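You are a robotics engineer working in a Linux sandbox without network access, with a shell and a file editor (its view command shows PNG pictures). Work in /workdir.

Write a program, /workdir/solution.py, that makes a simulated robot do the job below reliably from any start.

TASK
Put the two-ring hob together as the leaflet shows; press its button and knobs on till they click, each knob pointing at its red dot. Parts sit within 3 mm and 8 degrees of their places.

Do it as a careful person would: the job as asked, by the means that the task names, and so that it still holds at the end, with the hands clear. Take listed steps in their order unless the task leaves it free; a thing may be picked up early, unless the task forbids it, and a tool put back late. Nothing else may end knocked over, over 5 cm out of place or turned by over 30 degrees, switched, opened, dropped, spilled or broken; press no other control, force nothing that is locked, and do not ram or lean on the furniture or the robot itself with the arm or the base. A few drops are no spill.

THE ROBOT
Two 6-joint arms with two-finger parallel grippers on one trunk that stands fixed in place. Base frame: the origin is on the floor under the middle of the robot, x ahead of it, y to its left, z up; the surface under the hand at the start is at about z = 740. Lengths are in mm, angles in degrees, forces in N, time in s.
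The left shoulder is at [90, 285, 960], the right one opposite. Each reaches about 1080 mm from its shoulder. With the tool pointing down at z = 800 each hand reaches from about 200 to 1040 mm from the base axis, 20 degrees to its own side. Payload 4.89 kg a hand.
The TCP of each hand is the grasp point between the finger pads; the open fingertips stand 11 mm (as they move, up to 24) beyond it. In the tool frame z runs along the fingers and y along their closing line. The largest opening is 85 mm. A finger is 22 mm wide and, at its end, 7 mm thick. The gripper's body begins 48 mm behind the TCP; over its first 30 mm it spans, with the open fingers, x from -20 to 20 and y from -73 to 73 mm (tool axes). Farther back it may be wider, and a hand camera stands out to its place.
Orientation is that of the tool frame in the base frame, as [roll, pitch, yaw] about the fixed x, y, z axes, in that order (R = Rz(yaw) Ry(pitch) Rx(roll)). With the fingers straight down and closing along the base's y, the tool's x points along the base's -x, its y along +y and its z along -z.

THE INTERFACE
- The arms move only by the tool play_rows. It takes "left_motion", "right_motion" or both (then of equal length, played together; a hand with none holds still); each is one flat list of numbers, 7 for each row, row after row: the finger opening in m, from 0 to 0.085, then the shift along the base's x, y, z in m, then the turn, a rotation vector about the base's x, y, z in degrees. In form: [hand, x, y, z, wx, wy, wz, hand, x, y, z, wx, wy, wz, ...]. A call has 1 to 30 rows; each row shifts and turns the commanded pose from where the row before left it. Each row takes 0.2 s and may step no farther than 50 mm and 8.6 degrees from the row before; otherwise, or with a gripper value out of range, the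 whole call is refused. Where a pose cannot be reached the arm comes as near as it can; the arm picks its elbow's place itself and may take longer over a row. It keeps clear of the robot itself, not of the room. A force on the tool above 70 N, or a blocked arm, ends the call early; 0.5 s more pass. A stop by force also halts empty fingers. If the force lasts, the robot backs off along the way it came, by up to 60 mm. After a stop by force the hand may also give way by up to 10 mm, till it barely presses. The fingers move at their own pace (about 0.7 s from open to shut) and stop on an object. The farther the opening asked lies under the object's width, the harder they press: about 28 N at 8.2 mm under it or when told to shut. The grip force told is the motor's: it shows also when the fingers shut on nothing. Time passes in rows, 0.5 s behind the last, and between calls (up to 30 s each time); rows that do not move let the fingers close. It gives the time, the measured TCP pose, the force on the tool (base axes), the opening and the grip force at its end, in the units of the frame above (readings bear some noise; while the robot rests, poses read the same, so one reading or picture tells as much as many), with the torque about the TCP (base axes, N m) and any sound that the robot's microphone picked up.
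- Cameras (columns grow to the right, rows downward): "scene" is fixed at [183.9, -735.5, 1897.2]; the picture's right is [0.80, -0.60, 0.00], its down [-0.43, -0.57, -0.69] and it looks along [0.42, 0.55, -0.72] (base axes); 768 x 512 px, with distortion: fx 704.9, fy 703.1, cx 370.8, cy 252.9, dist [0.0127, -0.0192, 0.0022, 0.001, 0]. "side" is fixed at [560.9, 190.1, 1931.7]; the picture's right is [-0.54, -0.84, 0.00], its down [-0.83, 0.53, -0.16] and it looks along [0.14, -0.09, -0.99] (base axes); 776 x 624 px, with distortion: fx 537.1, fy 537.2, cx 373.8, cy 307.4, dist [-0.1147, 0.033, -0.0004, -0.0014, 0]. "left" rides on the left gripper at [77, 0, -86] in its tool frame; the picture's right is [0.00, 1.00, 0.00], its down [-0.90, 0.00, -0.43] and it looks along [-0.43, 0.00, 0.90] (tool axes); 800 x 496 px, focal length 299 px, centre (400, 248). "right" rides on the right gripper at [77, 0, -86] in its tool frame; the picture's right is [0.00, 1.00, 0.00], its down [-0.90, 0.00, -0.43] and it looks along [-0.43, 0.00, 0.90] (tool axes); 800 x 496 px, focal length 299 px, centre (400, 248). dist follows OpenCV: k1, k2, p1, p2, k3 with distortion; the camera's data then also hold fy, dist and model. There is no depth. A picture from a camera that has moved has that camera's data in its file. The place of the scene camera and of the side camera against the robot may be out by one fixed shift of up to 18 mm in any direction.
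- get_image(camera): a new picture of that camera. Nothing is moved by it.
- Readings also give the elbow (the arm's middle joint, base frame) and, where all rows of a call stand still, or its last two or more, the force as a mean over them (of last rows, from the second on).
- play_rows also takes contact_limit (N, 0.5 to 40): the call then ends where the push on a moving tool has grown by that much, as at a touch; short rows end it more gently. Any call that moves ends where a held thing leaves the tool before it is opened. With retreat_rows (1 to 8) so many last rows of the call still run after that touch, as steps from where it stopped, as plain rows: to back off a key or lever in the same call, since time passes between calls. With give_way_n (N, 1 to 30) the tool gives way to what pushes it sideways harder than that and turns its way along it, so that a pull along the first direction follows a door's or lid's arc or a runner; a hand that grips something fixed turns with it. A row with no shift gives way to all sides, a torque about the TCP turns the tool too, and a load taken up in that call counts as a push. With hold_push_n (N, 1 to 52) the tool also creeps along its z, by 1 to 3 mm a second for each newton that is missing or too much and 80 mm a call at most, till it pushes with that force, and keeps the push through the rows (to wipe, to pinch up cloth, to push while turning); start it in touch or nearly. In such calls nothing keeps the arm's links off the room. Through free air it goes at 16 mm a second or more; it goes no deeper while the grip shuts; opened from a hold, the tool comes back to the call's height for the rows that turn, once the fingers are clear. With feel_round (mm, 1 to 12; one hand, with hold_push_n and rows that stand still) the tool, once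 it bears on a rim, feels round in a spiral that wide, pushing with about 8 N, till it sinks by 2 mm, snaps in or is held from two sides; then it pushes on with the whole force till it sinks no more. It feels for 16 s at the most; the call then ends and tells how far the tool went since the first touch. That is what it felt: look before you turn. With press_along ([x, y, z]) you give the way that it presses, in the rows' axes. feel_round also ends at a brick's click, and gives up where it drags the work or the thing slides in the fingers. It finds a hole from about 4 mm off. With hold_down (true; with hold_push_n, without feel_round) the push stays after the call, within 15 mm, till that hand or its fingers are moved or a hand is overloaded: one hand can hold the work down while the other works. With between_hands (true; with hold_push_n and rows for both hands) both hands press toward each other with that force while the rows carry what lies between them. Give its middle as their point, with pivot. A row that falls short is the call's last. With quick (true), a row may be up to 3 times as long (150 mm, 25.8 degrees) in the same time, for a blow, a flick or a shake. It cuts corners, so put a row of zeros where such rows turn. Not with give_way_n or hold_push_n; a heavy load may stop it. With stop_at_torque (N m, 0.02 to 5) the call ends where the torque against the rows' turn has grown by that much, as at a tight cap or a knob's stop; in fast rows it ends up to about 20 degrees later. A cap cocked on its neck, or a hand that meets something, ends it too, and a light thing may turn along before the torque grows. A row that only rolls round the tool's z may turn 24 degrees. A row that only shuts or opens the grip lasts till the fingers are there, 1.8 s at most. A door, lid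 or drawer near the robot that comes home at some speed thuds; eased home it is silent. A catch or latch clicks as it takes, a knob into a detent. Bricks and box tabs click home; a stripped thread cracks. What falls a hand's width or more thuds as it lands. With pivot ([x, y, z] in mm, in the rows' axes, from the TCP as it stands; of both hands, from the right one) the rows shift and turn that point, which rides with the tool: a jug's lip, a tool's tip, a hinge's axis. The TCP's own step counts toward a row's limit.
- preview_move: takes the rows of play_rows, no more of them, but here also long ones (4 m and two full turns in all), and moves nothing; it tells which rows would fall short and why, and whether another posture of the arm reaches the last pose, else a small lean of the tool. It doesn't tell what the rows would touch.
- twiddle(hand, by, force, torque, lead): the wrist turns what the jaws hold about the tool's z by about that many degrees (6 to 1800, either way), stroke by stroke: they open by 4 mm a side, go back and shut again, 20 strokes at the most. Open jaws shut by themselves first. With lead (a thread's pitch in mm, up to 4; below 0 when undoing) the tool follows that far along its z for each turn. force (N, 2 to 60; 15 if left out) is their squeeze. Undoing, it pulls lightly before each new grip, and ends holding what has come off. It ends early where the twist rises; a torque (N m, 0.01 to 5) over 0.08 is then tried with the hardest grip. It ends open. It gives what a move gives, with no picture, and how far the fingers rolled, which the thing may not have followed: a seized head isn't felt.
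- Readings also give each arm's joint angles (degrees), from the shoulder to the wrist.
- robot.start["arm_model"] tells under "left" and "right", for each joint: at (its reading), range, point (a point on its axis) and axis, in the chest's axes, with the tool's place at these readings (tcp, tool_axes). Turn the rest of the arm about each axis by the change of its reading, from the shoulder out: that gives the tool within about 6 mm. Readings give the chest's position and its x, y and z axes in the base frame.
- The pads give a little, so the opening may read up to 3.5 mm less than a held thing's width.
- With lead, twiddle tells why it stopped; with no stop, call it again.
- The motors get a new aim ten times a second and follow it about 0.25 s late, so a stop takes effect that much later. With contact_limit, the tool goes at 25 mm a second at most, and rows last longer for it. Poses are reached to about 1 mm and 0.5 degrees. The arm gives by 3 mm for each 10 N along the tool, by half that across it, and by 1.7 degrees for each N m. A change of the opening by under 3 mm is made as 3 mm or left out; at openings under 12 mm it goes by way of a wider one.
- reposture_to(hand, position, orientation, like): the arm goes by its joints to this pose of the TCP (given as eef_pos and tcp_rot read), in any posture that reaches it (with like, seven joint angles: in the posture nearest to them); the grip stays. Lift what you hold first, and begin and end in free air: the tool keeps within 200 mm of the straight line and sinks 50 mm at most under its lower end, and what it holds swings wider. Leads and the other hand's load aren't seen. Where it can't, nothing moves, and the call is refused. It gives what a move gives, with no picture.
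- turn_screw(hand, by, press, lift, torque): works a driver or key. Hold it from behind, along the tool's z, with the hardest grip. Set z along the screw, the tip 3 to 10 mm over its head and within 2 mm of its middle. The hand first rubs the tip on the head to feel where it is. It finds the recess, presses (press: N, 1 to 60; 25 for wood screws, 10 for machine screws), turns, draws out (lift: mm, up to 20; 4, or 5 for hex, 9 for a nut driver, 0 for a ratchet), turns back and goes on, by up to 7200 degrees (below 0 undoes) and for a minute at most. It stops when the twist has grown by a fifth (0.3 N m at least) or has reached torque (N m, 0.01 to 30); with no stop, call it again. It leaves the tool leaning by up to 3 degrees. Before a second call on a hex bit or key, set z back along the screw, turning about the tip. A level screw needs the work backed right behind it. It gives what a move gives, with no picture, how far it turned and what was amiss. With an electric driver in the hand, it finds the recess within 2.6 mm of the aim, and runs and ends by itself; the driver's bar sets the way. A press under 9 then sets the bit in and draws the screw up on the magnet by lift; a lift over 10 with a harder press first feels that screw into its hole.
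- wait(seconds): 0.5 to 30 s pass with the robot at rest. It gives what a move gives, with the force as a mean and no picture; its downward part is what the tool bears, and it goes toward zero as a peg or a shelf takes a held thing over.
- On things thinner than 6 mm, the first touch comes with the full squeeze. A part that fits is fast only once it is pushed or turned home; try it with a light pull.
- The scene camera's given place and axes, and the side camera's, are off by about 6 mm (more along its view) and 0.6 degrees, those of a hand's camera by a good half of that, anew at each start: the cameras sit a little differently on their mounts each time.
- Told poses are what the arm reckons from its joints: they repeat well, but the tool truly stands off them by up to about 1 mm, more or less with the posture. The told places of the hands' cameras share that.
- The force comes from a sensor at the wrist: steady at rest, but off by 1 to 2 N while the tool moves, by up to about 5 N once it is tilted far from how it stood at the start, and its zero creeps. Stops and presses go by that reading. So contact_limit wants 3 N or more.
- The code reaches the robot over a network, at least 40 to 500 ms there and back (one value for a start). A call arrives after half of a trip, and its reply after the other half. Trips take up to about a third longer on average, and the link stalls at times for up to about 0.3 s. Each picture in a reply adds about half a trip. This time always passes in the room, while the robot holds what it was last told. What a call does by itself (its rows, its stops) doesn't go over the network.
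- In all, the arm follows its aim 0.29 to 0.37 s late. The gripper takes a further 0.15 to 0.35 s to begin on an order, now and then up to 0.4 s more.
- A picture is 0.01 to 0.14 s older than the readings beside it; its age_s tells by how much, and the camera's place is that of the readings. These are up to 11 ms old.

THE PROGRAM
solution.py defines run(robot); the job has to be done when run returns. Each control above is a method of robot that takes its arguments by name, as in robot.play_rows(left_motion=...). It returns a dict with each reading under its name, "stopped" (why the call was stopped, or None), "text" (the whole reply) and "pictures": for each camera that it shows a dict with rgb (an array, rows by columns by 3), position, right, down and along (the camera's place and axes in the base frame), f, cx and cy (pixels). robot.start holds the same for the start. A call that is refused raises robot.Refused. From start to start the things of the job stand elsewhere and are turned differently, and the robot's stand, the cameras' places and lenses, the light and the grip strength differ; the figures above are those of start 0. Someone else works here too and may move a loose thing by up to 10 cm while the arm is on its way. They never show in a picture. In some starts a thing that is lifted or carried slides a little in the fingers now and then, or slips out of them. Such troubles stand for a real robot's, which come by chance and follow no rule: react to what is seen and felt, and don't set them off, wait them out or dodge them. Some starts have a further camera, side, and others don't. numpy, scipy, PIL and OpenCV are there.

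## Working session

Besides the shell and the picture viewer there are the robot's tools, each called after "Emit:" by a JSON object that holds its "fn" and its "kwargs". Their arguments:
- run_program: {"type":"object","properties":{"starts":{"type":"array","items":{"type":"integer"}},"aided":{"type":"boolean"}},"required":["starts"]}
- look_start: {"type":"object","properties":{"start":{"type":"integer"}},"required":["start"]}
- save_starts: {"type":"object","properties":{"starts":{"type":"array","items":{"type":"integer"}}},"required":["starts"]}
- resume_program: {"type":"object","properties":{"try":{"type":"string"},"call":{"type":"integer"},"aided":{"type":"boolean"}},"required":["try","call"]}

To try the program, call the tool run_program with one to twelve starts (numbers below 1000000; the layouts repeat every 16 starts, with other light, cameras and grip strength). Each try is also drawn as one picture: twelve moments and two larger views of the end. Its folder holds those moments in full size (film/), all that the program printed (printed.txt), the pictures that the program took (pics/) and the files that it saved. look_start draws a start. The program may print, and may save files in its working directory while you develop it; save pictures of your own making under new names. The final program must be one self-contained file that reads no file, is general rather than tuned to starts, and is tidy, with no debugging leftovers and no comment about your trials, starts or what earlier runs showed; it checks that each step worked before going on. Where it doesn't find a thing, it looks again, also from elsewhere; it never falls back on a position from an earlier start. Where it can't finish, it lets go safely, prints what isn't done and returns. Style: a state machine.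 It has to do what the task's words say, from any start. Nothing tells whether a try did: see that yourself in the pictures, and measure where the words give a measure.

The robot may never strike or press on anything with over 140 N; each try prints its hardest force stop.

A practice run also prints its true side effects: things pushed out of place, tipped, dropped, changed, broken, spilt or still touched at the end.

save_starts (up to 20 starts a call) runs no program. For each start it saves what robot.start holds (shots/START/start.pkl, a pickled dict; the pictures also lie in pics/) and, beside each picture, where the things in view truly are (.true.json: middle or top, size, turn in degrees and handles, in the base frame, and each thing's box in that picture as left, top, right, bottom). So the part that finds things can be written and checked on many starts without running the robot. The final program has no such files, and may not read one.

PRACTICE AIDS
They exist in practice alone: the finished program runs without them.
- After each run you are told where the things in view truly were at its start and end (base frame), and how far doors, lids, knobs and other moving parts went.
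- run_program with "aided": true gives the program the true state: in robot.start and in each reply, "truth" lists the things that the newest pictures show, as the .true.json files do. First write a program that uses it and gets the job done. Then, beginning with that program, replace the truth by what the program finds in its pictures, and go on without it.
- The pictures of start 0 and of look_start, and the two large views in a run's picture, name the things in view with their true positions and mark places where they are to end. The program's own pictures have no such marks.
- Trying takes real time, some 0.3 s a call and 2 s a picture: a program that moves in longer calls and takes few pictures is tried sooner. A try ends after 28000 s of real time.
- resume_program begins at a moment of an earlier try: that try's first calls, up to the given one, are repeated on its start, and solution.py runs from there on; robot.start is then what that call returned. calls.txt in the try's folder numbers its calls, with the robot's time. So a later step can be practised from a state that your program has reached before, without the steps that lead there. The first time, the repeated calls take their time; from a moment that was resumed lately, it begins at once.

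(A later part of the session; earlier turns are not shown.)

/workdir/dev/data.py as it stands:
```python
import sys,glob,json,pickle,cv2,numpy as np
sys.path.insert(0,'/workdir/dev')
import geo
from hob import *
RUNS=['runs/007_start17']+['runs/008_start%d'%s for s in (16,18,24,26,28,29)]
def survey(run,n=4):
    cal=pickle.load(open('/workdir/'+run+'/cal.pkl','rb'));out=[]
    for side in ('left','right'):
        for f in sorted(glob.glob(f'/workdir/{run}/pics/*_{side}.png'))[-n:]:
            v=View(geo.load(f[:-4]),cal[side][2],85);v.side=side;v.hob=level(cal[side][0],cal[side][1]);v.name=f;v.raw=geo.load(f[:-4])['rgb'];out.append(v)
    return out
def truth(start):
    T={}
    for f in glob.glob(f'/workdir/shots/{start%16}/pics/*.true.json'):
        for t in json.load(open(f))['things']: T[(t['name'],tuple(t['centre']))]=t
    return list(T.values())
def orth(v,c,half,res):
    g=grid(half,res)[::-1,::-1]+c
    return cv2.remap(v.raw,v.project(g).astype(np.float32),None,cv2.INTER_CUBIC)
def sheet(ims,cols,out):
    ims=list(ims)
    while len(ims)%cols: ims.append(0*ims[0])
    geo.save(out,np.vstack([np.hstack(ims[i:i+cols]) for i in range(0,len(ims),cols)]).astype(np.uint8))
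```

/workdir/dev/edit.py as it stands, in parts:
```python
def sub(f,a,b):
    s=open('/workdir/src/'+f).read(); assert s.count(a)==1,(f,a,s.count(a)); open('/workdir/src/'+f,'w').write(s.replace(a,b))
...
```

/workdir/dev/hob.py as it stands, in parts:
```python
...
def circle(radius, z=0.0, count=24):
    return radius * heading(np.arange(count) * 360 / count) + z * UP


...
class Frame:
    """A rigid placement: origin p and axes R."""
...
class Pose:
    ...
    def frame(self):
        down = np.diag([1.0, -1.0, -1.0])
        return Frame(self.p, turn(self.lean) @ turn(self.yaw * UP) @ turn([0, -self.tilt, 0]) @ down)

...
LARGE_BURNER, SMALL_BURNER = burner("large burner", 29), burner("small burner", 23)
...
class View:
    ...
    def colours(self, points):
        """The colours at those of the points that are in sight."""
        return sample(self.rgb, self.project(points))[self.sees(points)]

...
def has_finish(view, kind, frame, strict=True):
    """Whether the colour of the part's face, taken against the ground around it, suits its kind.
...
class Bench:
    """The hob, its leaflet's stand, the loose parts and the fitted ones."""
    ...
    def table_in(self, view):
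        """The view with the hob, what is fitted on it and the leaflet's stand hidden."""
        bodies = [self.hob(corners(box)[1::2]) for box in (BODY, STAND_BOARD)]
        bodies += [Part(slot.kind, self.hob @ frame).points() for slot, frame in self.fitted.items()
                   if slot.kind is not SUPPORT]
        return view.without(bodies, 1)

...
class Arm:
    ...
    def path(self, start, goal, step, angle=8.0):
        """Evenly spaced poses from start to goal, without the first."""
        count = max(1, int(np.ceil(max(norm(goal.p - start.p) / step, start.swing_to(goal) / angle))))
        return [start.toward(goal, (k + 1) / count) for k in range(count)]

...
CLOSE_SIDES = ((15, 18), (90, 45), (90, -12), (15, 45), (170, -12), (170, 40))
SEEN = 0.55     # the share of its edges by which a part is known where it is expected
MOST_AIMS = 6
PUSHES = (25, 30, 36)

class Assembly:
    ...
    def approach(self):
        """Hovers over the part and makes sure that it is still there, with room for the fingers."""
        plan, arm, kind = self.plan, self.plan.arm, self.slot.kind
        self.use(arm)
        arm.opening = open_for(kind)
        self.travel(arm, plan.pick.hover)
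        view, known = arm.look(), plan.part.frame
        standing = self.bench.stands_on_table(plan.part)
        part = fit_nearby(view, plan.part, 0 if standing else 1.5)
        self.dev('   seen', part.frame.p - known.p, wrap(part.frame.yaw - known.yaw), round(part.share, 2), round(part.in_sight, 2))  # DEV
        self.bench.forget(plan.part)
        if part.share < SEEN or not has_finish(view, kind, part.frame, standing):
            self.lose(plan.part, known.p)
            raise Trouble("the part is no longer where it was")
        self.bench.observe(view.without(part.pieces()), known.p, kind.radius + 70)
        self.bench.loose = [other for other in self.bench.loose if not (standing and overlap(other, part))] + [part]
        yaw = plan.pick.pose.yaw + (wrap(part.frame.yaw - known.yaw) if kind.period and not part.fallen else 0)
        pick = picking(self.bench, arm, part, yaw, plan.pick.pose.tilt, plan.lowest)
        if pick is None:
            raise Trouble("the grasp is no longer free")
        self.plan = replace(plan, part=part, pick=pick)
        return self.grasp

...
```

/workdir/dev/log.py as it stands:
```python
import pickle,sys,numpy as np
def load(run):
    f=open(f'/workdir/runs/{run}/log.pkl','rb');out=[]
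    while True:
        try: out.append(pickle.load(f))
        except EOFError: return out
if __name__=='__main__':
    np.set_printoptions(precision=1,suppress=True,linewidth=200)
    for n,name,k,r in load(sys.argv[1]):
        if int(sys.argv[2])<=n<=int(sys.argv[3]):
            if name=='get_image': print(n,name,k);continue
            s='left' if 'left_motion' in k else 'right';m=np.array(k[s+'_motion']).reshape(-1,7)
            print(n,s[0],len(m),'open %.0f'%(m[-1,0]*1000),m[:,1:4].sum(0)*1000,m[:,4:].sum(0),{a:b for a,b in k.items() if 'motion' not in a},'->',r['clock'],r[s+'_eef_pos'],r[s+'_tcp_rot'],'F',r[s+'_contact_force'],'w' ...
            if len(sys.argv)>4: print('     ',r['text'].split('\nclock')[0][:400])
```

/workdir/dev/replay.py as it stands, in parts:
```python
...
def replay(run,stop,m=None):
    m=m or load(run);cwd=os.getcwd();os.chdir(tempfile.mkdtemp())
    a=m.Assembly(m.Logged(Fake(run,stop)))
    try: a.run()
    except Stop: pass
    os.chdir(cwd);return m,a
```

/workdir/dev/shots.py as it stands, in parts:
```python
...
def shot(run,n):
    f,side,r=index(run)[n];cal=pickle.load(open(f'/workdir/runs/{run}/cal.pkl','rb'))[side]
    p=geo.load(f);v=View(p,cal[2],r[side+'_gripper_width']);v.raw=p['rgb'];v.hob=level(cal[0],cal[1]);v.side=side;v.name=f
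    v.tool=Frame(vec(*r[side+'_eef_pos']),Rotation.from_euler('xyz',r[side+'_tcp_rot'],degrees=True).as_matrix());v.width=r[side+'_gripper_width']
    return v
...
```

```bash
cd /workdir && python3 dev/sum.py 016 | cut -c1-200 | head -70; tail -20 runs/016_start37/dev.txt | cut -c1-170; cat dev/shots.py; cat dev/replay.py
```

```text
== 016_start32
[385 #213 large cap right STAGE yaw 30.0 70.0 tilt 20 20 cost  ::  hob [0. 0. 0.] 0.0 0.0
[421 #234 large cap right STAGE yaw 30.0 70.0 tilt 20 20 cost  :: NOTE suspect [671.6 305.7 748.6] 0 1.0 -> [671.6 305.8 748.3] 1 0.95 90
[693 #391 left knob left yaw -80.0 -138.7 tilt 0 0 cost 2.56 ::  touch at [-0.1 0.2 12.2] [-0.1 0.6 0.6] True
[749 #420 right knob right yaw 210.0 37.2 tilt 10 10 cost 4.19 ::  touch at [ 0.2 0.3 12.5] [ 0.1 -0.2 0.6] True
[751 #421 right knob right yaw 210.0 37.2 tilt 10 10 cost 4.19 ::  touch at [ 0.1 0.2 12.3] [-0.4 -0.1 0.9] True
[751 #422 right knob right yaw 210.0 37.2 tilt 10 10 cost 4.19 ::  seated [ 0.3 0.5 12.5] [ 0.2 0.2 -0. ] 0.53
[751 #422 right knob right yaw 210.0 37.2 tilt 10 10 cost 4.19 :: NOTE another aim
[755 #423 right knob right yaw 210.0 37.2 tilt 10 10 cost 4.19 :: NOTE felt [0.3 0.3 2. ] [-0.5 -0.7 1.5] stopped in row 8 (right hand): it sank and bears again, or is held fro
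[800 #450 igniter button left yaw -160.0 -150.0 tilt 0 0 cost  ::  hob [0. 0. 0.] 0.0 0.0
== 016_start33
[237 #150 small burner left yaw -60.0 -40.0 tilt 28 28 cost 4. ::  touch at [-0. -0.2 12.8] [-1.1 -0.6 -0.2] True
[238 #151 small burner left yaw -60.0 -40.0 tilt 28 28 cost 4. ::  touch at [-0.1 -0.1 12.6] [-1.8 0.4 -0.3] True
[238 #152 small burner left yaw -60.0 -40.0 tilt 28 28 cost 4. ::  seated [ 0.2 -0.4 12.3] [ 0. -0.6 0. ] 0
[238 #152 small burner left yaw -60.0 -40.0 tilt 28 28 cost 4. :: NOTE another aim
[246 #153 small burner left yaw -60.0 -40.0 tilt 28 28 cost 4. :: NOTE felt [ 0.3 -0.4 -0.7] [-2.4 -0.3 1.5] stopped in row 8 (left hand): it sank and bears again, or is held f
[539 #347 right knob collar right yaw 150.0 150.0 tilt 0 0 cos ::  touch at [-0.1 -0.1 6.8] [ 0. -0.9 0. ] True
[577 #371 left knob left yaw -170.0 -30.0 tilt 10 10 cost 3.63 ::  touch at [-0.1 0.6 11.5] [-0.6 -0.3 0.2] True
[578 #372 left knob left yaw -170.0 -30.0 tilt 10 10 cost 3.63 ::  touch at [-0.2 0.6 11.4] [-0.3 -0.3 0.6] True
[578 #373 left knob left yaw -170.0 -30.0 tilt 10 10 cost 3.63 ::  seated [ 0.1 0.3 11.6] [-0. -0.1 0. ] -0.03
[578 #373 left knob left yaw -170.0 -30.0 tilt 10 10 cost 3.63 :: NOTE another aim
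[582 #374 left knob left yaw -170.0 -30.0 tilt 10 10 cost 3.63 :: NOTE felt [-0.5 -0.5 1.1] [0. 0.8 1.3] stopped in row 8 (left hand): it sank and bears again, or is held from 
[665 #427 igniter button left yaw -180.0 -180.0 tilt 0 0 cost  ::  touch at [ 0.1 -0.1 8.4] [-1.1 1.3 -0.2] True
== 016_start34
[489 #256 small cap left STAGE yaw -60.0 -100.0 tilt 0 0 cost  :: NOTE suspect [ 666.4 -145.3 748.2] 0 0.93 -> [ 666.3 -146.4 748.5] 4 0.92 67
[644 #339 left knob collar left yaw -160.0 -160.0 tilt 0 0 cos ::  grip 0.0 moved [-2.3 0. 0. ] 0.59 miss [-0.2 0.3 0.3]
[648 #341 left knob collar left yaw -160.0 -160.0 tilt 0 0 cos :: TROUBLE the fingers didn't close on the part as planned
[653 #345 left knob collar left yaw -190.0 -190.0 tilt 0 0 cos ::  seen [ 2.9 -1.5 0. ] 0.0 0.36 1.0
[653 #345 left knob collar left yaw -190.0 -190.0 tilt 0 0 cos :: TROUBLE the part is no longer where it was
[676 #358 left knob collar left yaw -190.0 -190.0 tilt 0 0 cos :: NOTE suspect [720.4 121.6 744.5] 0 1.0 -> [719.8 121.8 744.7] 179 0.93 96
[795 #422 left knob left yaw -100.0 -160.3 tilt 10 10 cost 2.6 ::  touch at [ 0.3 0.5 12.1] [-0.3 1.6 -0.7] True
[797 #423 left knob left yaw -100.0 -160.3 tilt 10 10 cost 2.6 ::  touch at [ 0.4 0.5 12.1] [-0.3 1.5 -1.7] True
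[797 #424 left knob left yaw -100.0 -160.3 tilt 10 10 cost 2.6 ::  seated [-0.3 -0.1 12.2] [-0.3 0.2 0. ] -0.38
[797 #424 left knob left yaw -100.0 -160.3 tilt 10 10 cost 2.6 :: NOTE another aim
[805 #425 left knob left yaw -100.0 -160.3 tilt 10 10 cost 2.6 :: NOTE felt [-0.3 0.1 2.2] [0.8 1.6 0.9] stopped in row 8 (left hand): it sank and bears again, or is held from 
== 016_start35
== 016_start36
[166 #89 right drip dish right yaw 60.0 80.0 tilt 0 0 cost 0. :: TROUBLE the right arm stopped in row 5 (right hand): the held thing left the tool; the commanded pose is now t
[186 #102 right drip dish right yaw 60.0 80.0 tilt 0 0 cost 0. :: NOTE suspect [ 684.9 -460.4 749.7] 0 0.9 -> [ 685. -460.6 750. ] 0 0.9 358
[762 #424 right knob right yaw 80.0 30.3 tilt 0 0 cost 2.55 ::  touch at [ 0.2 -0. 12.9] [0.3 0.2 1. ] True
[764 #425 right knob right yaw 80.0 30.3 tilt 0 0 cost 2.55 ::  touch at [ 0.1 -0. 12.8] [0. 0.2 1.2] True
[764 #426 right knob right yaw 80.0 30.3 tilt 0 0 cost 2.55 ::  seated [ 0.2 0.3 12.3] [-0.2 -0.1 0. ] -0.53
[764 #426 right knob right yaw 80.0 30.3 tilt 0 0 cost 2.55 :: NOTE another aim
[768 #427 right knob right yaw 80.0 30.3 tilt 0 0 cost 2.55 :: NOTE felt [ 0.1 -0.1 1.9] [0.4 0.2 1.8] stopped in row 8 (right hand): it sank and bears again, or is held fro
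== 016_start37
[164 #103 large burner right yaw 70.0 90.0 tilt 0 0 cost 0.03 :: TROUBLE the part is no longer where it was
[180 #116 large burner right yaw 70.0 90.0 tilt 0 0 cost 0.03 :: NOTE suspect [ 843.3 -283.6 760.7] 0 0.93 -> [ 842.7 -283.7 761.8] 1 0.84 160
[189 #119 large burner right yaw 70.0 90.0 tilt 0 0 cost 0.03 :: TROUBLE the part is no longer where it was
[205 #132 large burner right yaw 70.0 90.0 tilt 0 0 cost 0.03 :: NOTE suspect [ 843.1 -283.8 760.7] 0 0.9 -> [ 842.7 -283.8 761.4] 1 0.87 178
[213 #135 large burner right yaw 70.0 90.0 tilt 0 0 cost 0.03 :: TROUBLE the part is no longer where it was
[230 #148 large burner right yaw 70.0 90.0 tilt 0 0 cost 0.03 :: NOTE suspect [ 843.6 -283.7 760.7] 0 0.9 -> [ 842.6 -283.9 761.5] 0 0.89 191
[239 #151 large burner right yaw 70.0 90.0 tilt 0 0 cost 0.03 :: TROUBLE the part is no longer where it was
[255 #164 large burner right yaw 70.0 90.0 tilt 0 0 cost 0.03 :: NOTE suspect [ 843.3 -283.9 760.7] 0 0.92 -> [ 842.6 -283.9 761.8] 1 0.88 189
[264 #167 large burner right yaw 70.0 90.0 tilt 0 0 cost 0.03 :: TROUBLE the part is no longer where it was
[280 #180 large burner right yaw 70.0 90.0 tilt 0 0 cost 0.03 :: NOTE suspect [ 843.6 -283.5 760.7] 0 0.94 -> [ 842.7 -283.9 761.5] 1 0.85 159
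[289 #183 large burner right yaw 70.0 90.0 tilt 0 0 cost 0.03 :: TROUBLE the part is no longer where it was
[306 #196 large burner right yaw 70.0 90.0 tilt 0 0 cost 0.03 :: NOTE suspect [ 843.4 -283.5 760.7] 0 0.91 -> [ 842.7 -283.7 761.5] 1 0.88 188
[314 #199 large burner right yaw 70.0 90.0 tilt 0 0 cost 0.03 :: TROUBLE the part is no longer where it was
[330 #212 large burner right yaw 70.0 90.0 tilt 0 0 cost 0.03 :: NOTE suspect [ 843.1 -283.7 760.7] 0 0.94 -> [ 842.7 -283.7 761.6] 1 0.87 178
[339 #215 large burner right yaw 70.0 90.0 tilt 0 0 cost 0.03 :: TROUBLE the part is no longer where it was
[355 #228 large burner right yaw 70.0 90.0 tilt 0 0 cost 0.03 :: NOTE suspect [ 843.4 -283.8 760.7] 0 0.91 -> [ 842.6 -283.8 761.3] 1 0.86 169
[364 #231 large burner right yaw 70.0 90.0 tilt 0 0 cost 0.03 :: TROUBLE the part is no longer where it was
[380 #244 large burner right yaw 70.0 90.0 tilt 0 0 cost 0.03 :: NOTE suspect [ 843.3 -283.7 760.7] 0 0.95 -> [ 842.7 -284. 761.6] 1 0.9 190
[389 #247 large burner right yaw 70.0 90.0 tilt 0 0 cost 0.03 :: TROUBLE the part is no longer where it was
[406 #260 large burner right yaw 70.0 90.0 tilt 0 0 cost 0.03 :: NOTE suspect [ 843.5 -283.8 760.7] 0 0.97 -> [ 842.8 -283.9 761.6] 0 0.86 167
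[414 #263 large burner right yaw 70.0 90.0 tilt 0 0 cost 0.03 :: TROUBLE the part is no longer where it was
[430 #276 large burner right yaw 70.0 90.0 tilt 0 0 cost 0.03 :: NOTE suspect [ 843.3 -283.7 760.7] 0 0.93 -> [ 842.7 -283.8 761.5] 1 0.87 175
[439 #279 large burner right yaw 70.0 90.0 tilt 0 0 cost 0.03 :: TROUBLE the part is no longer where it was
[455 #292 large burner right yaw 70.0 90.0 tilt 0 0 cost 0.03 :: NOTE suspect [ 843.2 -283.4 760.7] 0 0.96 -> [ 842.5 -283.7 761.5] 0 0.89 190
[463 #295 large burner right yaw 70.0 90.0 tilt 0 0 cost 0.03 :: TROUBLE the part is no longer where it was
[430 #276] NOTE suspect [ 843.3 -283.7  760.7] 0 0.93 -> [ 842.7 -283.8  761.5] 1 0.87 175
[430 #276] large burner right  yaw 70.0 90.0 tilt 0 0 cost 0.03
[439 #279]    seen [ 0.1 -0.7  0. ] 0.0 0.95 1.0
[439 #279] TROUBLE the part is no longer where it was
[455 #292] NOTE suspect [ 843.2 -283.4  760.7] 0 0.96 -> [ 842.5 -283.7  761.5] 0 0.89 190
[455 #292] large burner right  yaw 70.0 90.0 tilt 0 0 cost 0.03
[463 #295]    seen [ 0.  -0.6  0. ] 0.0 0.95 1.0
[463 #295] TROUBLE the part is no longer where it was
[480 #308] NOTE suspect [ 843.6 -283.5  760.7] 0 0.92 -> [ 842.6 -283.7  761.6] 1 0.85 169
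[480 #308] large burner right  yaw 70.0 90.0 tilt 0 0 cost 0.03
[488 #311]    seen [ 0.2 -0.8  0. ] 0.0 0.93 1.0
[488 #311] TROUBLE the part is no longer where it was
[504 #324] NOTE suspect [ 843.7 -283.8  760.7] 0 0.9 -> [ 842.6 -283.8  761.5] 1 0.88 182
[504 #324] large burner right  yaw 70.0 90.0 tilt 0 0 cost 0.03
[512 #327]    seen [ 0.3 -0.9  0. ] 0.0 0.91 1.0
[512 #327] TROUBLE the part is no longer where it was
[528 #340] NOTE suspect [ 843.6 -283.5  760.7] 0 0.95 -> [ 842.5 -283.9  761.5] 1 0.9 190
[528 #340] large burner right  yaw 70.0 90.0 tilt 0 0 cost 0.03
[536 #343]    seen [ 0.2 -0.9  0. ] 0.0 0.98 1.0
[536 #343] TROUBLE the part is no longer where it was
from data import *
import log,functools
from scipy.spatial.transform import Rotation
np.set_printoptions(precision=2,suppress=True,linewidth=200)
@functools.lru_cache(None)
def index(run):
    L=log.load(run);fs=[f for f in sorted(glob.glob(f'/workdir/runs/{run}/pics/*.png'),key=lambda f:int(f.split('/')[-1].split('_')[0])) if '/000_' not in f]
    out={};last=None;k=0
    for n,name,kw,r in L:
        if name=='get_image': out[n]=(fs[k][:-4],kw['camera'],last);k+=1
        else: last=r
    return out
def shot(run,n):
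    f,side,r=index(run)[n];cal=pickle.load(open(f'/workdir/runs/{run}/cal.pkl','rb'))[side]
    p=geo.load(f);v=View(p,cal[2],r[side+'_gripper_width']);v.raw=p['rgb'];v.hob=level(cal[0],cal[1]);v.side=side;v.name=f
    v.tool=Frame(vec(*r[side+'_eef_pos']),Rotation.from_euler('xyz',r[side+'_tcp_rot'],degrees=True).as_matrix());v.width=r[side+'_gripper_width']
    return v
def overlay(v,k,f,half=None,size=400,text='',solid=False):
    half=half or (k.radius+12)/v.pixel_size(f.p)*1.1
    c=v.project(f(vec(0,0,k.height/2)));x,y=c.astype(int);z=size/(2*half)
    M=np.array([[z,0,size/2-z*x],[0,z,size/2-z*y]])
    im=cv2.warpAffine((255*(v.raw/255.)**.7).astype(np.uint8),M,(size,size),flags=cv2.INTER_CUBIC)
    P=f((solid_edges if solid else standing_edges)(k,f.local(v.camera.p)).points)
    for q,s in zip(v.project(P)@M[:,:2].T+M[:,2],v.sees(P)): cv2.circle(im,(int(round(q[0])),int(round(q[1]))),1,(0,255,0) if s else (255,0,0),-1)
    cv2.putText(im,text,(3,14),0,.45,(0,255,255),1)
    return im
if __name__=='__main__':
    ims=[]
    for a in sys.argv[1:]:
        r,n=a.split(':');im=geo.load(index(r)[int(n)][0])['rgb'];cv2.putText(im,a,(3,14),0,.5,(0,255,0),1);ims.append(im)
    sheet(ims,2,'/workdir/v/a.png')
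"""replay(run, stop): re-runs the run's own solution.py on its logged replies; returns (module, assembly) at call number stop."""
import importlib.util,os,sys,pickle,tempfile,numpy as np
sys.path.insert(0,'/workdir/dev')
import geo,log,glob
class Stop(BaseException): pass
class Fake:
    class Refused(Exception): pass
    def __init__(s,run,stop):
        s.L=log.load(run);s.k=0;s.stop=stop;s.pk=0
        s.fs=[f for f in sorted(glob.glob(f'/workdir/runs/{run}/pics/*.png'),key=lambda f:int(f.split('/')[-1].split('_')[0])) if '/000_' not in f]
        cal=pickle.load(open(f'/workdir/runs/{run}/cal.pkl','rb'))
        s.start=cal['start'] if 'start' in cal else pickle.load(open(f'/workdir/shots/{run.split("start")[1]}/start.pkl','rb'))
    def __getattr__(s,name):
        def call(**k):
            if s.k>=min(s.stop,len(s.L)): raise Stop
            n,nm,kw,r=s.L[s.k];s.k+=1
            assert nm==name,(n,nm,name)
            r=dict(r)
            if name=='get_image': r['pictures']={k['camera']:geo.load(s.fs[s.pk][:-4])};s.pk+=1
            return r
        return call
def load(run,source=None):
    spec=importlib.util.spec_from_file_location('sol',source or f'/workdir/runs/{run}/solution.py');m=importlib.util.module_from_spec(spec);sys.modules['sol']=m;spec.loader.exec_module(m);return m
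def replay(run,stop,m=None):
    m=m or load(run);cwd=os.getcwd();os.chdir(tempfile.mkdtemp())
    a=m.Assembly(m.Logged(Fake(run,stop)))
    try: a.run()
    except Stop: pass
    os.chdir(cwd);return m,a
```

```bash
cd /workdir/dev && python3 shots.py 016_start37:103 016_start37:343 016_start34:339 016_start34:345 && cat data.py
```

```text
import sys,glob,json,pickle,cv2,numpy as np
sys.path.insert(0,'/workdir/dev')
import geo
from hob import *
RUNS=['runs/007_start17']+['runs/008_start%d'%s for s in (16,18,24,26,28,29)]
def survey(run,n=4):
    cal=pickle.load(open('/workdir/'+run+'/cal.pkl','rb'));out=[]
    for side in ('left','right'):
        for f in sorted(glob.glob(f'/workdir/{run}/pics/*_{side}.png'))[-n:]:
            v=View(geo.load(f[:-4]),cal[side][2],85);v.side=side;v.hob=level(cal[side][0],cal[side][1]);v.name=f;v.raw=geo.load(f[:-4])['rgb'];out.append(v)
    return out
def truth(start):
    T={}
    for f in glob.glob(f'/workdir/shots/{start%16}/pics/*.true.json'):
        for t in json.load(open(f))['things']: T[(t['name'],tuple(t['centre']))]=t
    return list(T.values())
def orth(v,c,half,res):
    g=grid(half,res)[::-1,::-1]+c
    return cv2.remap(v.raw,v.project(g).astype(np.float32),None,cv2.INTER_CUBIC)
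def sheet(ims,cols,out):
    ims=list(ims)
    while len(ims)%cols: ims.append(0*ims[0])
    geo.save(out,np.vstack([np.hstack(ims[i:i+cols]) for i in range(0,len(ims),cols)]).astype(np.uint8))
```

View /workdir/v/a.png

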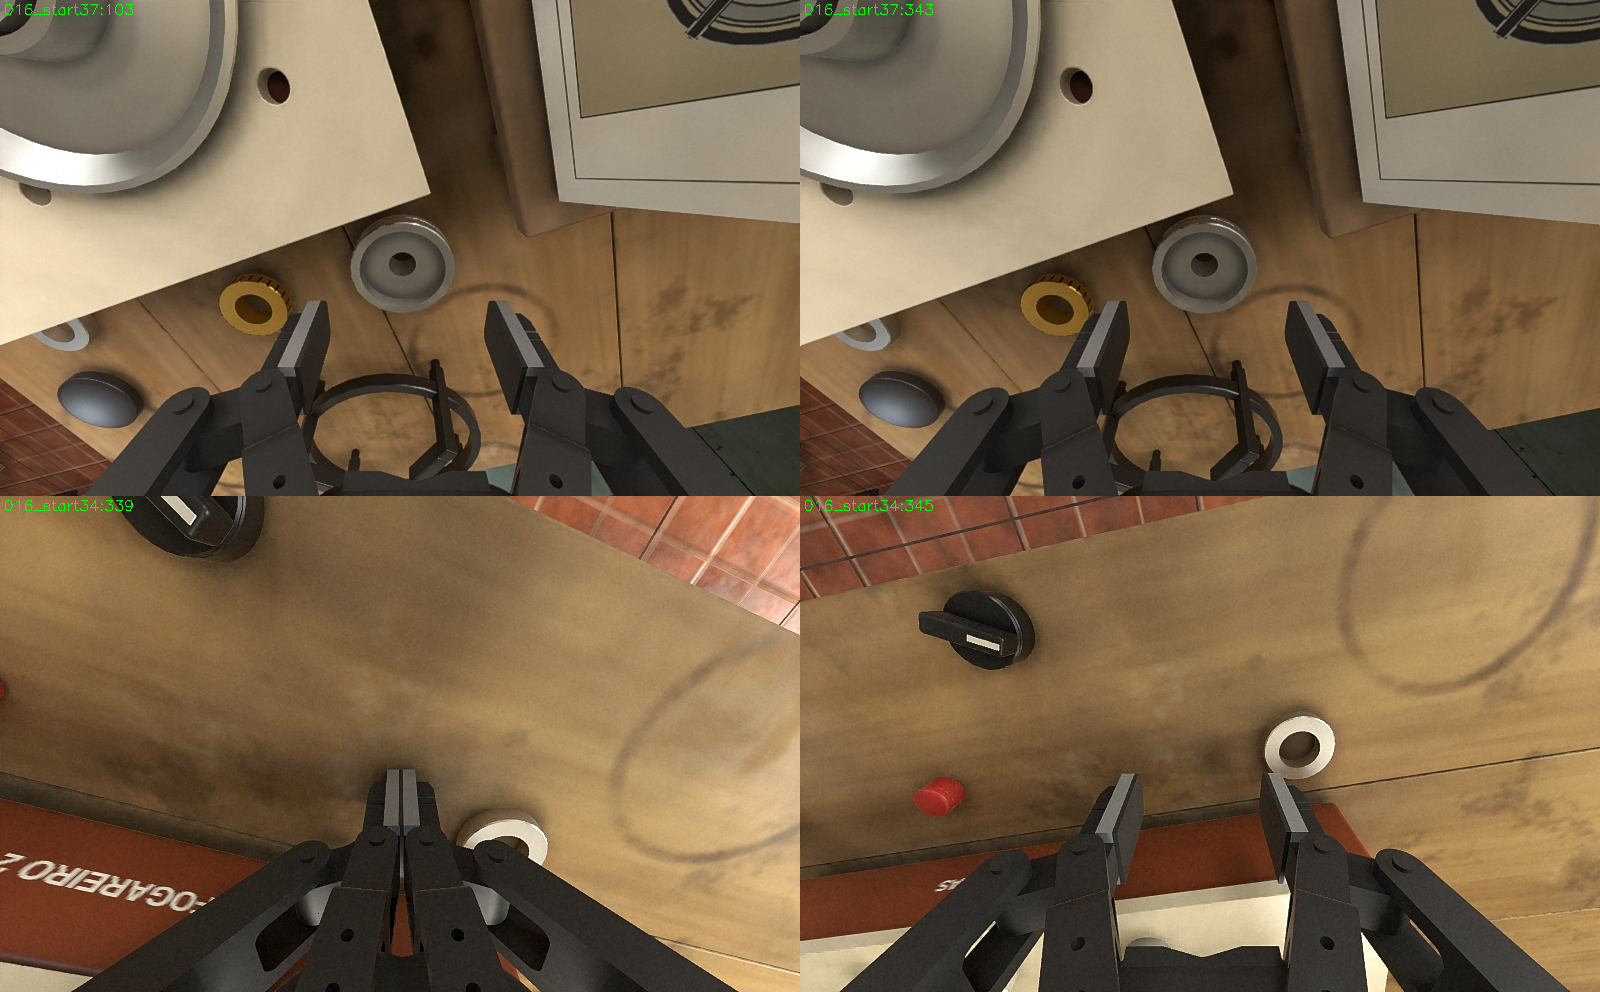

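```bash
cd /workdir/dev && cat > t30.py <<'EOF'
from shots import *
import replay
m,a=replay.replay('016_start37',102)
v=shot('016_start37',103)
p=a.plan.part; k=LARGE_BURNER; f=Frame(p.frame.p)
b=Bench(v.hob)
for view in (v,b.table_in(v)):
    face=view.colours(f(circle(*k.face)));ground=view.colours(f.p+np.vstack([circle(k.radius+g) for g in (8,14,20)]))
    print(np.median(face,0),np.percentile(ground,65,axis=0),len(ground),np.log((np.median(face,0)+8)/(np.percentile(ground,65,axis=0)+8)))
EOF
python3 t30.py
```

```text
[106.65  97.84  84.87] [111.59  94.22  78.63] 72 [-0.04  0.03  0.07]
[106.65  97.84  84.87] [101.87  78.03  56.42] 56 [0.04 0.21 0.37]
```

```bash
cd /workdir/dev && cat log.py | head -30; cat exp_drop.py cfg.py; cat > t31.py <<'EOF'
import glob,log,os
for d in sorted(glob.glob('/workdir/runs/01*')):
    run=os.path.basename(d)
    if run.startswith('015'): continue
    try: L=log.load(run)
    except Exception as e: continue
    for i,(n,name,kw,r) in enumerate(L):
        if r.get('stopped') and 'left the tool' in r['stopped']:
            side='left' if 'left_motion' in kw else 'right'
            m=kw[side+'_motion'];
            prev=[x for x in L[:i] if x[1]=='play_rows'][-1]
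            print(run,n,len(m)//7,r['stopped'][:22],[round(x*1000) for x in m[1:4]],prev[3][side+'_eef_pos'],r[side+'_eef_pos'],prev[3][side+'_gripper_width'])
EOF
python3 t31.py
```

```text
import pickle,sys,numpy as np
def load(run):
    f=open(f'/workdir/runs/{run}/log.pkl','rb');out=[]
    while True:
        try: out.append(pickle.load(f))
        except EOFError: return out
if __name__=='__main__':
    np.set_printoptions(precision=1,suppress=True,linewidth=200)
    for n,name,k,r in load(sys.argv[1]):
        if int(sys.argv[2])<=n<=int(sys.argv[3]):
            if name=='get_image': print(n,name,k);continue
            s='left' if 'left_motion' in k else 'right';m=np.array(k[s+'_motion']).reshape(-1,7)
            print(n,s[0],len(m),'open %.0f'%(m[-1,0]*1000),m[:,1:4].sum(0)*1000,m[:,4:].sum(0),{a:b for a,b in k.items() if 'motion' not in a},'->',r['clock'],r[s+'_eef_pos'],r[s+'_tcp_rot'],'F',r[s+'_contact_force'],'w',r[s+'_gripper_width'],(r['stopped'] or '')[:60],r.get('heard',''))
            if len(sys.argv)>4: print('     ',r['text'].split('\nclock')[0][:400])


class Dropper(Assembly):
    dropped = set()

    def carry(self):
        plan, arm = self.plan, self.arm
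        if self.slot not in self.dropped and not plan.part.fallen and self.slot.kind not in SPARED:
            self.dropped.add(self.slot)
            load = Part(plan.part.kind, self.held).points()
            for _ in range(50):
                goal = plan.pick.hover.toward(plan.place.hover, self.rng.uniform(*SHARE))
                goal = goal.at_height(plan.place.hover.p[2] + self.rng.uniform(-10, 50))
                goal.tilt += self.rng.uniform(-1, 1) * (10 if plan.part.kind in (DISH, SUPPORT) else SKEW)
                if arm.reaches(goal) and clearance(self.bench, arm, [goal], 85, load, plan.part) > 10:
                    self.travel(arm, goal)
                    self.dev('NOTE drop at', self.bench.hob.local(arm.tool(self.held.p)), (arm.tool @ self.held).tilt)
                    arm.grip(open_for(plan.part.kind))
                    arm.grip(0)
                    raise Trouble("dropped")
        return super().carry()


def run(robot):
    a = Dropper(Logged(robot))
    a.rng = np.random.default_rng(int(abs(robot.start["left_eef_pos"][0]) * 10) + SEED)
    a.run()
SPARED, SHARE, SKEW, SEED = (DISH,), (0, 0.6), 45, 0
011_start10 225 4 stopped in row 4 (left [0, 0, 25] [884.8, 158.9, 816.8] [884.6, 158.8, 897.1] 54.8
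011_start10 266 4 stopped in row 4 (righ [0, 0, 24] [897.4, -360.1, 818.5] [897.4, -359.9, 904.2] 42.0
011_start10 280 4 stopped in row 4 (righ [0, 0, 24] [875.3, -347.9, 818.6] [875.0, -347.7, 915.0] 43.3
011_start10 408 10 stopped in row 6 (righ [24, 14, 0] [644.7, -332.5, 916.0] [766.6, -260.8, 915.6] 42.0
011_start10 421 5 stopped in row 5 (righ [0, 0, 10] [695.3, -341.8, 769.3] [693.7, -341.2, 818.9] 42.0
011_start10 528 5 stopped in row 5 (righ [0, 0, 10] [963.9, -543.3, 822.4] [963.2, -543.0, 867.5] 8.0
011_start6 323 5 stopped in row 5 (righ [0, 0, 10] [551.6, -135.5, 764.4] [550.4, -134.9, 813.1] 39.7
016_start36 89 5 stopped in row 5 (righ [0, 0, 10] [684.2, -460.5, 766.5] [684.5, -460.6, 813.8] 43.6
```

```bash
cd /workdir && grep -n -A22 'right knob right' runs/016_start32/dev.txt | cut -c1-170 | head -40; grep -h -B3 placed runs/016_start3[2-6]/dev.txt | grep -A3 pushed | grep placed | cut -c1-120; python3 dev/sum.py 011 012 | grep -i knob | cut -c1-160
```

```text
198:[706 #399] right knob right  yaw 210.0 37.2 tilt 10 10 cost 4.19
199-[723 #406]    seen [ 0.1 -0.1  0. ] -0.97 0.92 1.0
200-[732 #411]    grip 33.6 moved [-0.  -0.2 -0.2] 0.81 miss [-0.4  0.1  0.3]
201-[741 #415]    in hand [0.8 1.  0.3] [ 0.3  0.3 -0. ] 0.83 0.75 33.6
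202-[741 #415]    hob [-0.2 -0.2 -0.4] 0.04 0.96
203-[745 #417]    stage [ -0.5   0.6 -23.1]
204-[746 #418]    stage [  0.5   0.3 -18.6]
205-[748 #419]    stage [  0.2  -0.1 -15.8]
206-[749 #420]    touch at [ 0.2  0.3 12.5] [ 0.1 -0.2  0.6] True 
207-[751 #421]    touch at [ 0.1  0.2 12.3] [-0.4 -0.1  0.9] True 
208-[751 #422]    in hand [ 0.3  0.1 -0.2] [ 0.2  0.2 -0. ] 0.92 0.75 33.6
209-[751 #422]    hob [-0.2 -0.3 -0.4] 0.04 0.9
210-[751 #422]    seated [ 0.3  0.5 12.5] [ 0.2  0.2 -0. ] 0.53
211-[751 #422] NOTE another aim
212-[755 #423] NOTE felt [0.3 0.3 2. ] [-0.5 -0.7  1.5]  stopped in row 8 (right hand): it sank and bears again, or is held from two sides; the commanded pose is now the 
213-[755 #424]    in hand [-0.2  0.2 -0.4] [-0.5  0.1  0. ] 0.83 0.75 33.6
214-[755 #424]    hob [-0.1 -0.4 -0.2] 0.01 0.9
215-[755 #424]    seated [0.2 0.1 2.2] [-0.5  0.1  0. ] 1.58
216-[758 #425]    pushed [ 0.7  0.2 -2.6] [-4.4 -2.6 22.7] snap
217-[763 #429]    hob [-0.3 -0.2 -0.5] 0.03 0.93
218-[763 #429]    placed [-0.3 -0.3  0.1] [ 0.1 -0.   0. ] 2.74 0.94
219-[763 #429] igniter button left  yaw -160.0 -150.0 tilt 0 0 cost 0.34
220-[775 #434]    seen [-0.1 -0.3  0. ] 0.0 0.91 1.0
[706 #399]    placed [0.1 0.4 0. ] [-0.1  0.   0. ] 0.28 0.92
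[763 #429]    placed [-0.3 -0.3  0.1] [ 0.1 -0.   0. ] 2.74 0.94
[807 #455]    placed [-0.5 -0.3 -0. ] [ 0. -0.  0.] 9.98 1.0
[589 #380]    placed [-0.2  0.  -0. ] [-0.2 -0.   0. ] 0.46 0.81
[634 #406]    placed [-0.1 -0.2 -0.1] [-0.  0.  0.] -0.42 0.9
[674 #434]    placed [-1.1  0.1 -0.1] [-0.1 -0.1  0. ] 0.03 1.0
[814 #431]    placed [0.1 0.2 0.1] [-0.2  0.1  0. ] 0.38 0.94
[864 #459]    placed [-0.  -0.1 -0. ] [ 0.   0.1 -0. ] -0.91 0.9
[903 #483]    placed [-0.6 -0.2  0. ] [-0.1  0.   0. ] 9.95 0.97
[681 #375]    placed [0.5 0.  0.1] [ 0.1  0.  -0. ] -0.72 0.83
[730 #402]    placed [ 0.2 -0.2 -0. ] [-0.1  0.   0. ] 0.43 0.92
[777 #429]    placed [-0.  -0.4 -0.1] [ 0.1  0.1 -0. ] 9.82 0.91
[722 #404]    placed [-0.2 -0.3  0.2] [ 0.2 -0.   0. ] -0.42 0.88
[776 #433]    placed [-0.4 -0.4 -0. ] [ 0.1 -0.   0. ] -0.59 0.92
[820 #458]    placed [-0.1 -0.5 -0. ] [ 0.   0.1 -0. ] 9.81 0.97
[895 #622 left knob left yaw -130.0 -311.4 tilt 10 cost 3.99 ::  touch at [-0. -0.6 12.8] [-1.3 0.2 0.7] True
[569 #323 right knob collar right yaw 150.0 150.0 tilt 0 cost  :: TROUBLE the right arm stopped in row 5 (right hand): the held thing left the tool; the command
[638 #362 left knob left STAGE yaw -40.0 -40.0 tilt 28 cost 1. ::  hob [0. 0. 0.] 0.0 0.0
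[646 #367 left knob left STAGE yaw -40.0 -40.0 tilt 28 cost 1. ::  touch at [-0.3 0.1 -0.5] [0. 0.3 2.2] True
[679 #385 left knob left yaw -120.0 -25.5 tilt 10 cost 2.77 ::  touch at [-0.2 0.5 11.5] [-1.4 -0.6 2. ] True
[636 #377 right knob right yaw 180.0 26.3 tilt 10 cost 4.0 ::  in hand [-1.6 -0.6 -0.3] [ 0.1 -0.7 0. ] 0.92 0.77 33.7
[705 #406 left knob left yaw -170.0 -137.8 tilt 0 cost 2.6 ::  touch at [0.1 0. 3.2] [-0.8 0.9 -0.7] True
[751 #432 right knob right yaw 140.0 27.1 tilt 0 cost 3.35 ::  touch at [ 0.1 0. 12.7] [-1. -0.3 1.3] True
[753 #433 right knob right yaw 140.0 27.1 tilt 0 cost 3.35 ::  touch at [ 0.1 -0.1 12.6] [-0.8 -0.2 1. ] True
[753 #434 right knob right yaw 140.0 27.1 tilt 0 cost 3.35 ::  seated [ 0.2 0.4 12.3] [-0.1 -0. 0. ] 0.61
[754 #435 right knob right yaw 140.0 27.1 tilt 0 cost 3.35 :: NOTE another aim
[610 #371 left knob left yaw -150.0 -230.0 tilt 0 cost 2.98 ::  touch at [ 0.2 0.1 11.9] [0.6 0.1 1.7] True
[612 #372 left knob left yaw -150.0 -230.0 tilt 0 cost 2.98 ::  touch at [ 0.2 0.1 11.9] [1.2 0.1 1.8] True
[612 #373 left knob left yaw -150.0 -230.0 tilt 0 cost 2.98 ::  seated [-0.5 -0.3 12. ] [-0.3 -0.6 0. ] 0.15
[613 #374 left knob left yaw -150.0 -230.0 tilt 0 cost 2.98 :: NOTE another aim
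[619 #380 left knob left yaw -150.0 -230.0 tilt 0 cost 2.98 ::  touch at [ 0.4 0.1 11.8] [ 1. -0.7 2.6] True
[675 #414 right knob right yaw 170.0 173.4 tilt 0 cost 2.54 ::  placed [-1.9 -0.1 -0. ] [-0.1 0. 0. ] 2.5 0.6
[657 #386 right knob right yaw 80.0 222.9 tilt 10 cost 3.7 ::  touch at [ 0.1 -0.3 12.6] [ 1.5 -0.4 -1. ] True
[544 #320 right knob collar right yaw 110.0 140.0 tilt 0 cost  ::  grip 0.0 moved [-1.9 -0.8 -0. ] 0.39 miss [ 0.2 0.3 -0.1]
[548 #322 right knob collar right yaw 110.0 140.0 tilt 0 cost  :: TROUBLE the fingers didn't close on the part as planned
[552 #326 right knob collar right yaw 140.0 170.0 tilt 0 cost  ::  seen [-1. -0.1 0. ] 0.0 0.14 1.0
[552 #326 right knob collar right yaw 140.0 170.0 tilt 0 cost  :: TROUBLE the part is no longer where it was
[659 #388 right knob right yaw 120.0 23.9 tilt 10 cost 3.07 ::  in hand [-1.6 0.4 -0.4] [ 0.2 -0.4 0. ] 0.92 0.75 33.4
```

```bash
cd /workdir && ls runs/016_start32 | head -20; cat runs/016_start32/printed.txt | tail -5; cd dev; python3 log.py 016_start32 416 432 | cut -c1-260
```

```text
cal.pkl
calls.txt
dev.txt
film
film.png
log.pkl
pics
printed.txt
solution.py
The hob is put together.
416 r 1 open 0 [-2.   0.3 -0. ] [-0.4 -0.4 -0.4] {} -> 742.7 [781.6, 33.0, 897.4] [180.0, -9.8, 37.3] F [0.9, 0.7, -0.1] w 33.6  
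417 r 7 open 0 [  0.2  -0.9 -26.7] [0. 0. 0.] {'contact_limit': 4.0} -> 745.1 [782.3, 31.5, 870.8] [180.0, -9.8, 37.3] F [0.0, 0.2, 0.2] w 33.6  
418 r 2 open 0 [-0.5  0.6 -4.1] [0. 0. 0.] {'contact_limit': 4.0} -> 746.4 [781.3, 31.8, 866.3] [180.0, -9.8, 37.3] F [-0.1, 0.5, 0.3] w 33.6  
419 r 1 open 0 [ 0.5  0.3 -3.1] [0. 0. 0.] {'contact_limit': 4.0} -> 747.5 [781.6, 32.2, 863.5] [180.0, -9.8, 37.3] F [0.9, 0.1, 0.9] w 33.6  
420 r 15 open 0 [  0.1  -0.1 -21.8] [0. 0. 0.] {'contact_limit': 4.0} -> 749.4 [782.0, 32.4, 860.2] [180.0, -9.8, 37.3] F [0.1, -0.2, 0.6] w 33.6 stopped in row 5 (right hand): the force on the tool changed 
421 r 13 open 0 [ -0.1  -0.2 -18.5] [0. 0. 0.] {'contact_limit': 4.0} -> 751.0 [781.9, 32.3, 860.0] [180.0, -9.8, 37.3] F [-0.4, -0.1, 0.9] w 33.6 stopped in row 4 (right hand): the force on the tool changed 
422 get_image {'camera': 'right'}
423 r 8 open 0 [0. 0. 0.] [0. 0. 0.] {'hold_push_n': 9, 'press_along': [0, 0, -1], 'feel_round': 2.5} -> 754.8 [781.8, 32.3, 849.4] [179.8, -9.9, 37.3] F [-0.5, -0.7, 1.5] w 33.6 stopped in row 8 (right hand): it sank and bears again, or i 
424 get_image {'camera': 'right'}
425 r 8 open 0 [0. 0. 0.] [0. 0. 0.] {'hold_push_n': 25, 'press_along': [0, 0, -1]} -> 757.8 [782.0, 32.5, 844.4] [179.7, -10.4, 37.2] F [-4.4, -2.6, 22.7] w 33.3  snap
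426 r 1 open 44 [0. 0. 0.] [0. 0. 0.] {} -> 759.7 [782.0, 32.2, 843.1] [179.8, -10.4, 37.2] F [0.0, 0.3, 1.5] w 44.5  
427 r 4 open 44 [ 0.  0. 50.] [-0.5  0.3 -0.2] {} -> 761.4 [782.2, 32.1, 881.6] [179.6, -9.3, 37.2] F [0.2, 0.1, 0.5] w 44.5  
428 r 1 open 44 [-0.2  0.1 11.5] [ 0.4 -0.4 -0.2] {} -> 762.6 [782.0, 32.0, 892.5] [179.8, -9.7, 36.7] F [0.1, 0.4, 0.2] w 44.5  
429 get_image {'camera': 'right'}
430 r 4 open 44 [  0.    0.  167.5] [0. 0. 0.] {} -> 765.1 [782.2, 32.1, 1060.8] [179.8, -9.8, 36.7] F [0.3, 0.6, 0.2] w 44.5  
431 r 14 open 44 [-302.2 -552.1   -0.8] [-8.7  2.2 83. ] {} -> 768.8 [479.2, -519.2, 1058.5] [179.8, -0.3, 119.8] F [1.0, 0.3, -0.2] w 44.5  
432 l 14 open 30 [ 230.  -540.5    0. ] [  0.   0. -40.] {} -> 772.6 [710.0, -21.2, 1060.6] [179.5, -0.3, -160.2] F [0.2, 0.3, 0.1] w 30.1  
```

```bash
cd /workdir && cat dev/edit.py && python3 - <<'EOF'
import sys; sys.path.insert(0,'dev')
from edit import *
sub('9_job', '''        if part.share < SEEN or not has_finish(view, kind, part.frame, standing):
''', '''        if part.share < (SEEN if has_finish(self.bench.table_in(view), kind, part.frame, standing) else SURE):
''')
sub('9_job', '''SEEN = 0.55     # the share of its edges by which a part is known where it is expected
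''', '''SEEN = 0.55     # the share of its edges by which a part is known where it is expected
SURE = 0.7      # the share by which it is known whatever its colour seems to be
''')
EOF
grep -n "shunned" src/*.py
```

```text
def sub(f,a,b):
    s=open('/workdir/src/'+f).read(); assert s.count(a)==1,(f,a,s.count(a)); open('/workdir/src/'+f,'w').write(s.replace(a,b))
def between(f,a,b,new):
    s=open('/workdir/src/'+f).read(); assert s.count(a)==1,(f,a,s.count(a)); i=s.index(a); j=s.index(b,i+1) if b else len(s)
    open('/workdir/src/'+f,'w').write(s[:i]+new+s[j:])
src/8_plan.py:97:def is_shunned(shunned, arm, yaw, tilt):
src/8_plan.py:98:    return any(other is arm and abs(wrap(yaw - y, 180)) < 25 and abs(tilt - t) < 15 for other, y, t in shunned)
src/8_plan.py:107:def best_plan(bench, arm, part, seat, slot, shunned, ceiling=np.inf):
src/8_plan.py:125:            pick = not is_shunned(shunned, arm, yaw, tilt) and picking(bench, arm, part, yaw, tilt, lowest)
src/8_plan.py:157:def righting_plan(bench, arms, part, slot, shunned):
src/8_plan.py:173:            pick = not is_shunned(shunned, arm, yaw, tilt) and picking(bench, arm, part, yaw, tilt, lowest)
src/8_plan.py:190:def plan_for(bench, arms, part, slot, shunned, may_detour):
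src/8_plan.py:193:        return None if part.kind in (DISH, SUPPORT) else righting_plan(bench, arms, part, slot, shunned)
src/8_plan.py:196:        best = best_plan(bench, arm, part, bench.hob @ slot.seat, slot, shunned, best.cost - 0.5 if best else np.inf) or best
src/8_plan.py:202:            detour = best_plan(bench, arm, part, spot, None, shunned, detour.cost if detour else np.inf) or detour
src/9_job.py:22:        self.shunned = []   # grasps of the present part that didn't work
src/9_job.py:212:            self.slot, self.shunned, self.last_seen = slot, [], None
src/9_job.py:220:        plans = (plan_for(bench, self.arms, part, slot, self.shunned, self.detours < 2) for part in parts)
src/9_job.py:393:        self.last_seen, self.shunned = place, []
src/9_job.py:401:            self.shunned.append((plan.arm, plan.pick.pose.yaw, plan.pick.pose.tilt))Traceback (most recent call last):
  File "<stdin>", line 3, in <module>
  File "/workdir/dev/edit.py", line 2, in sub
    s=open('/workdir/src/'+f).read(); assert s.count(a)==1,(f,a,s.count(a)); open('/workdir/src/'+f,'w').write(s.replace(a,b))
      ~~~~^^^^^^^^^^^^^^^^^^^
FileNotFoundError: [Errno 2] No such file or directory: '/workdir/src/9_job'
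```

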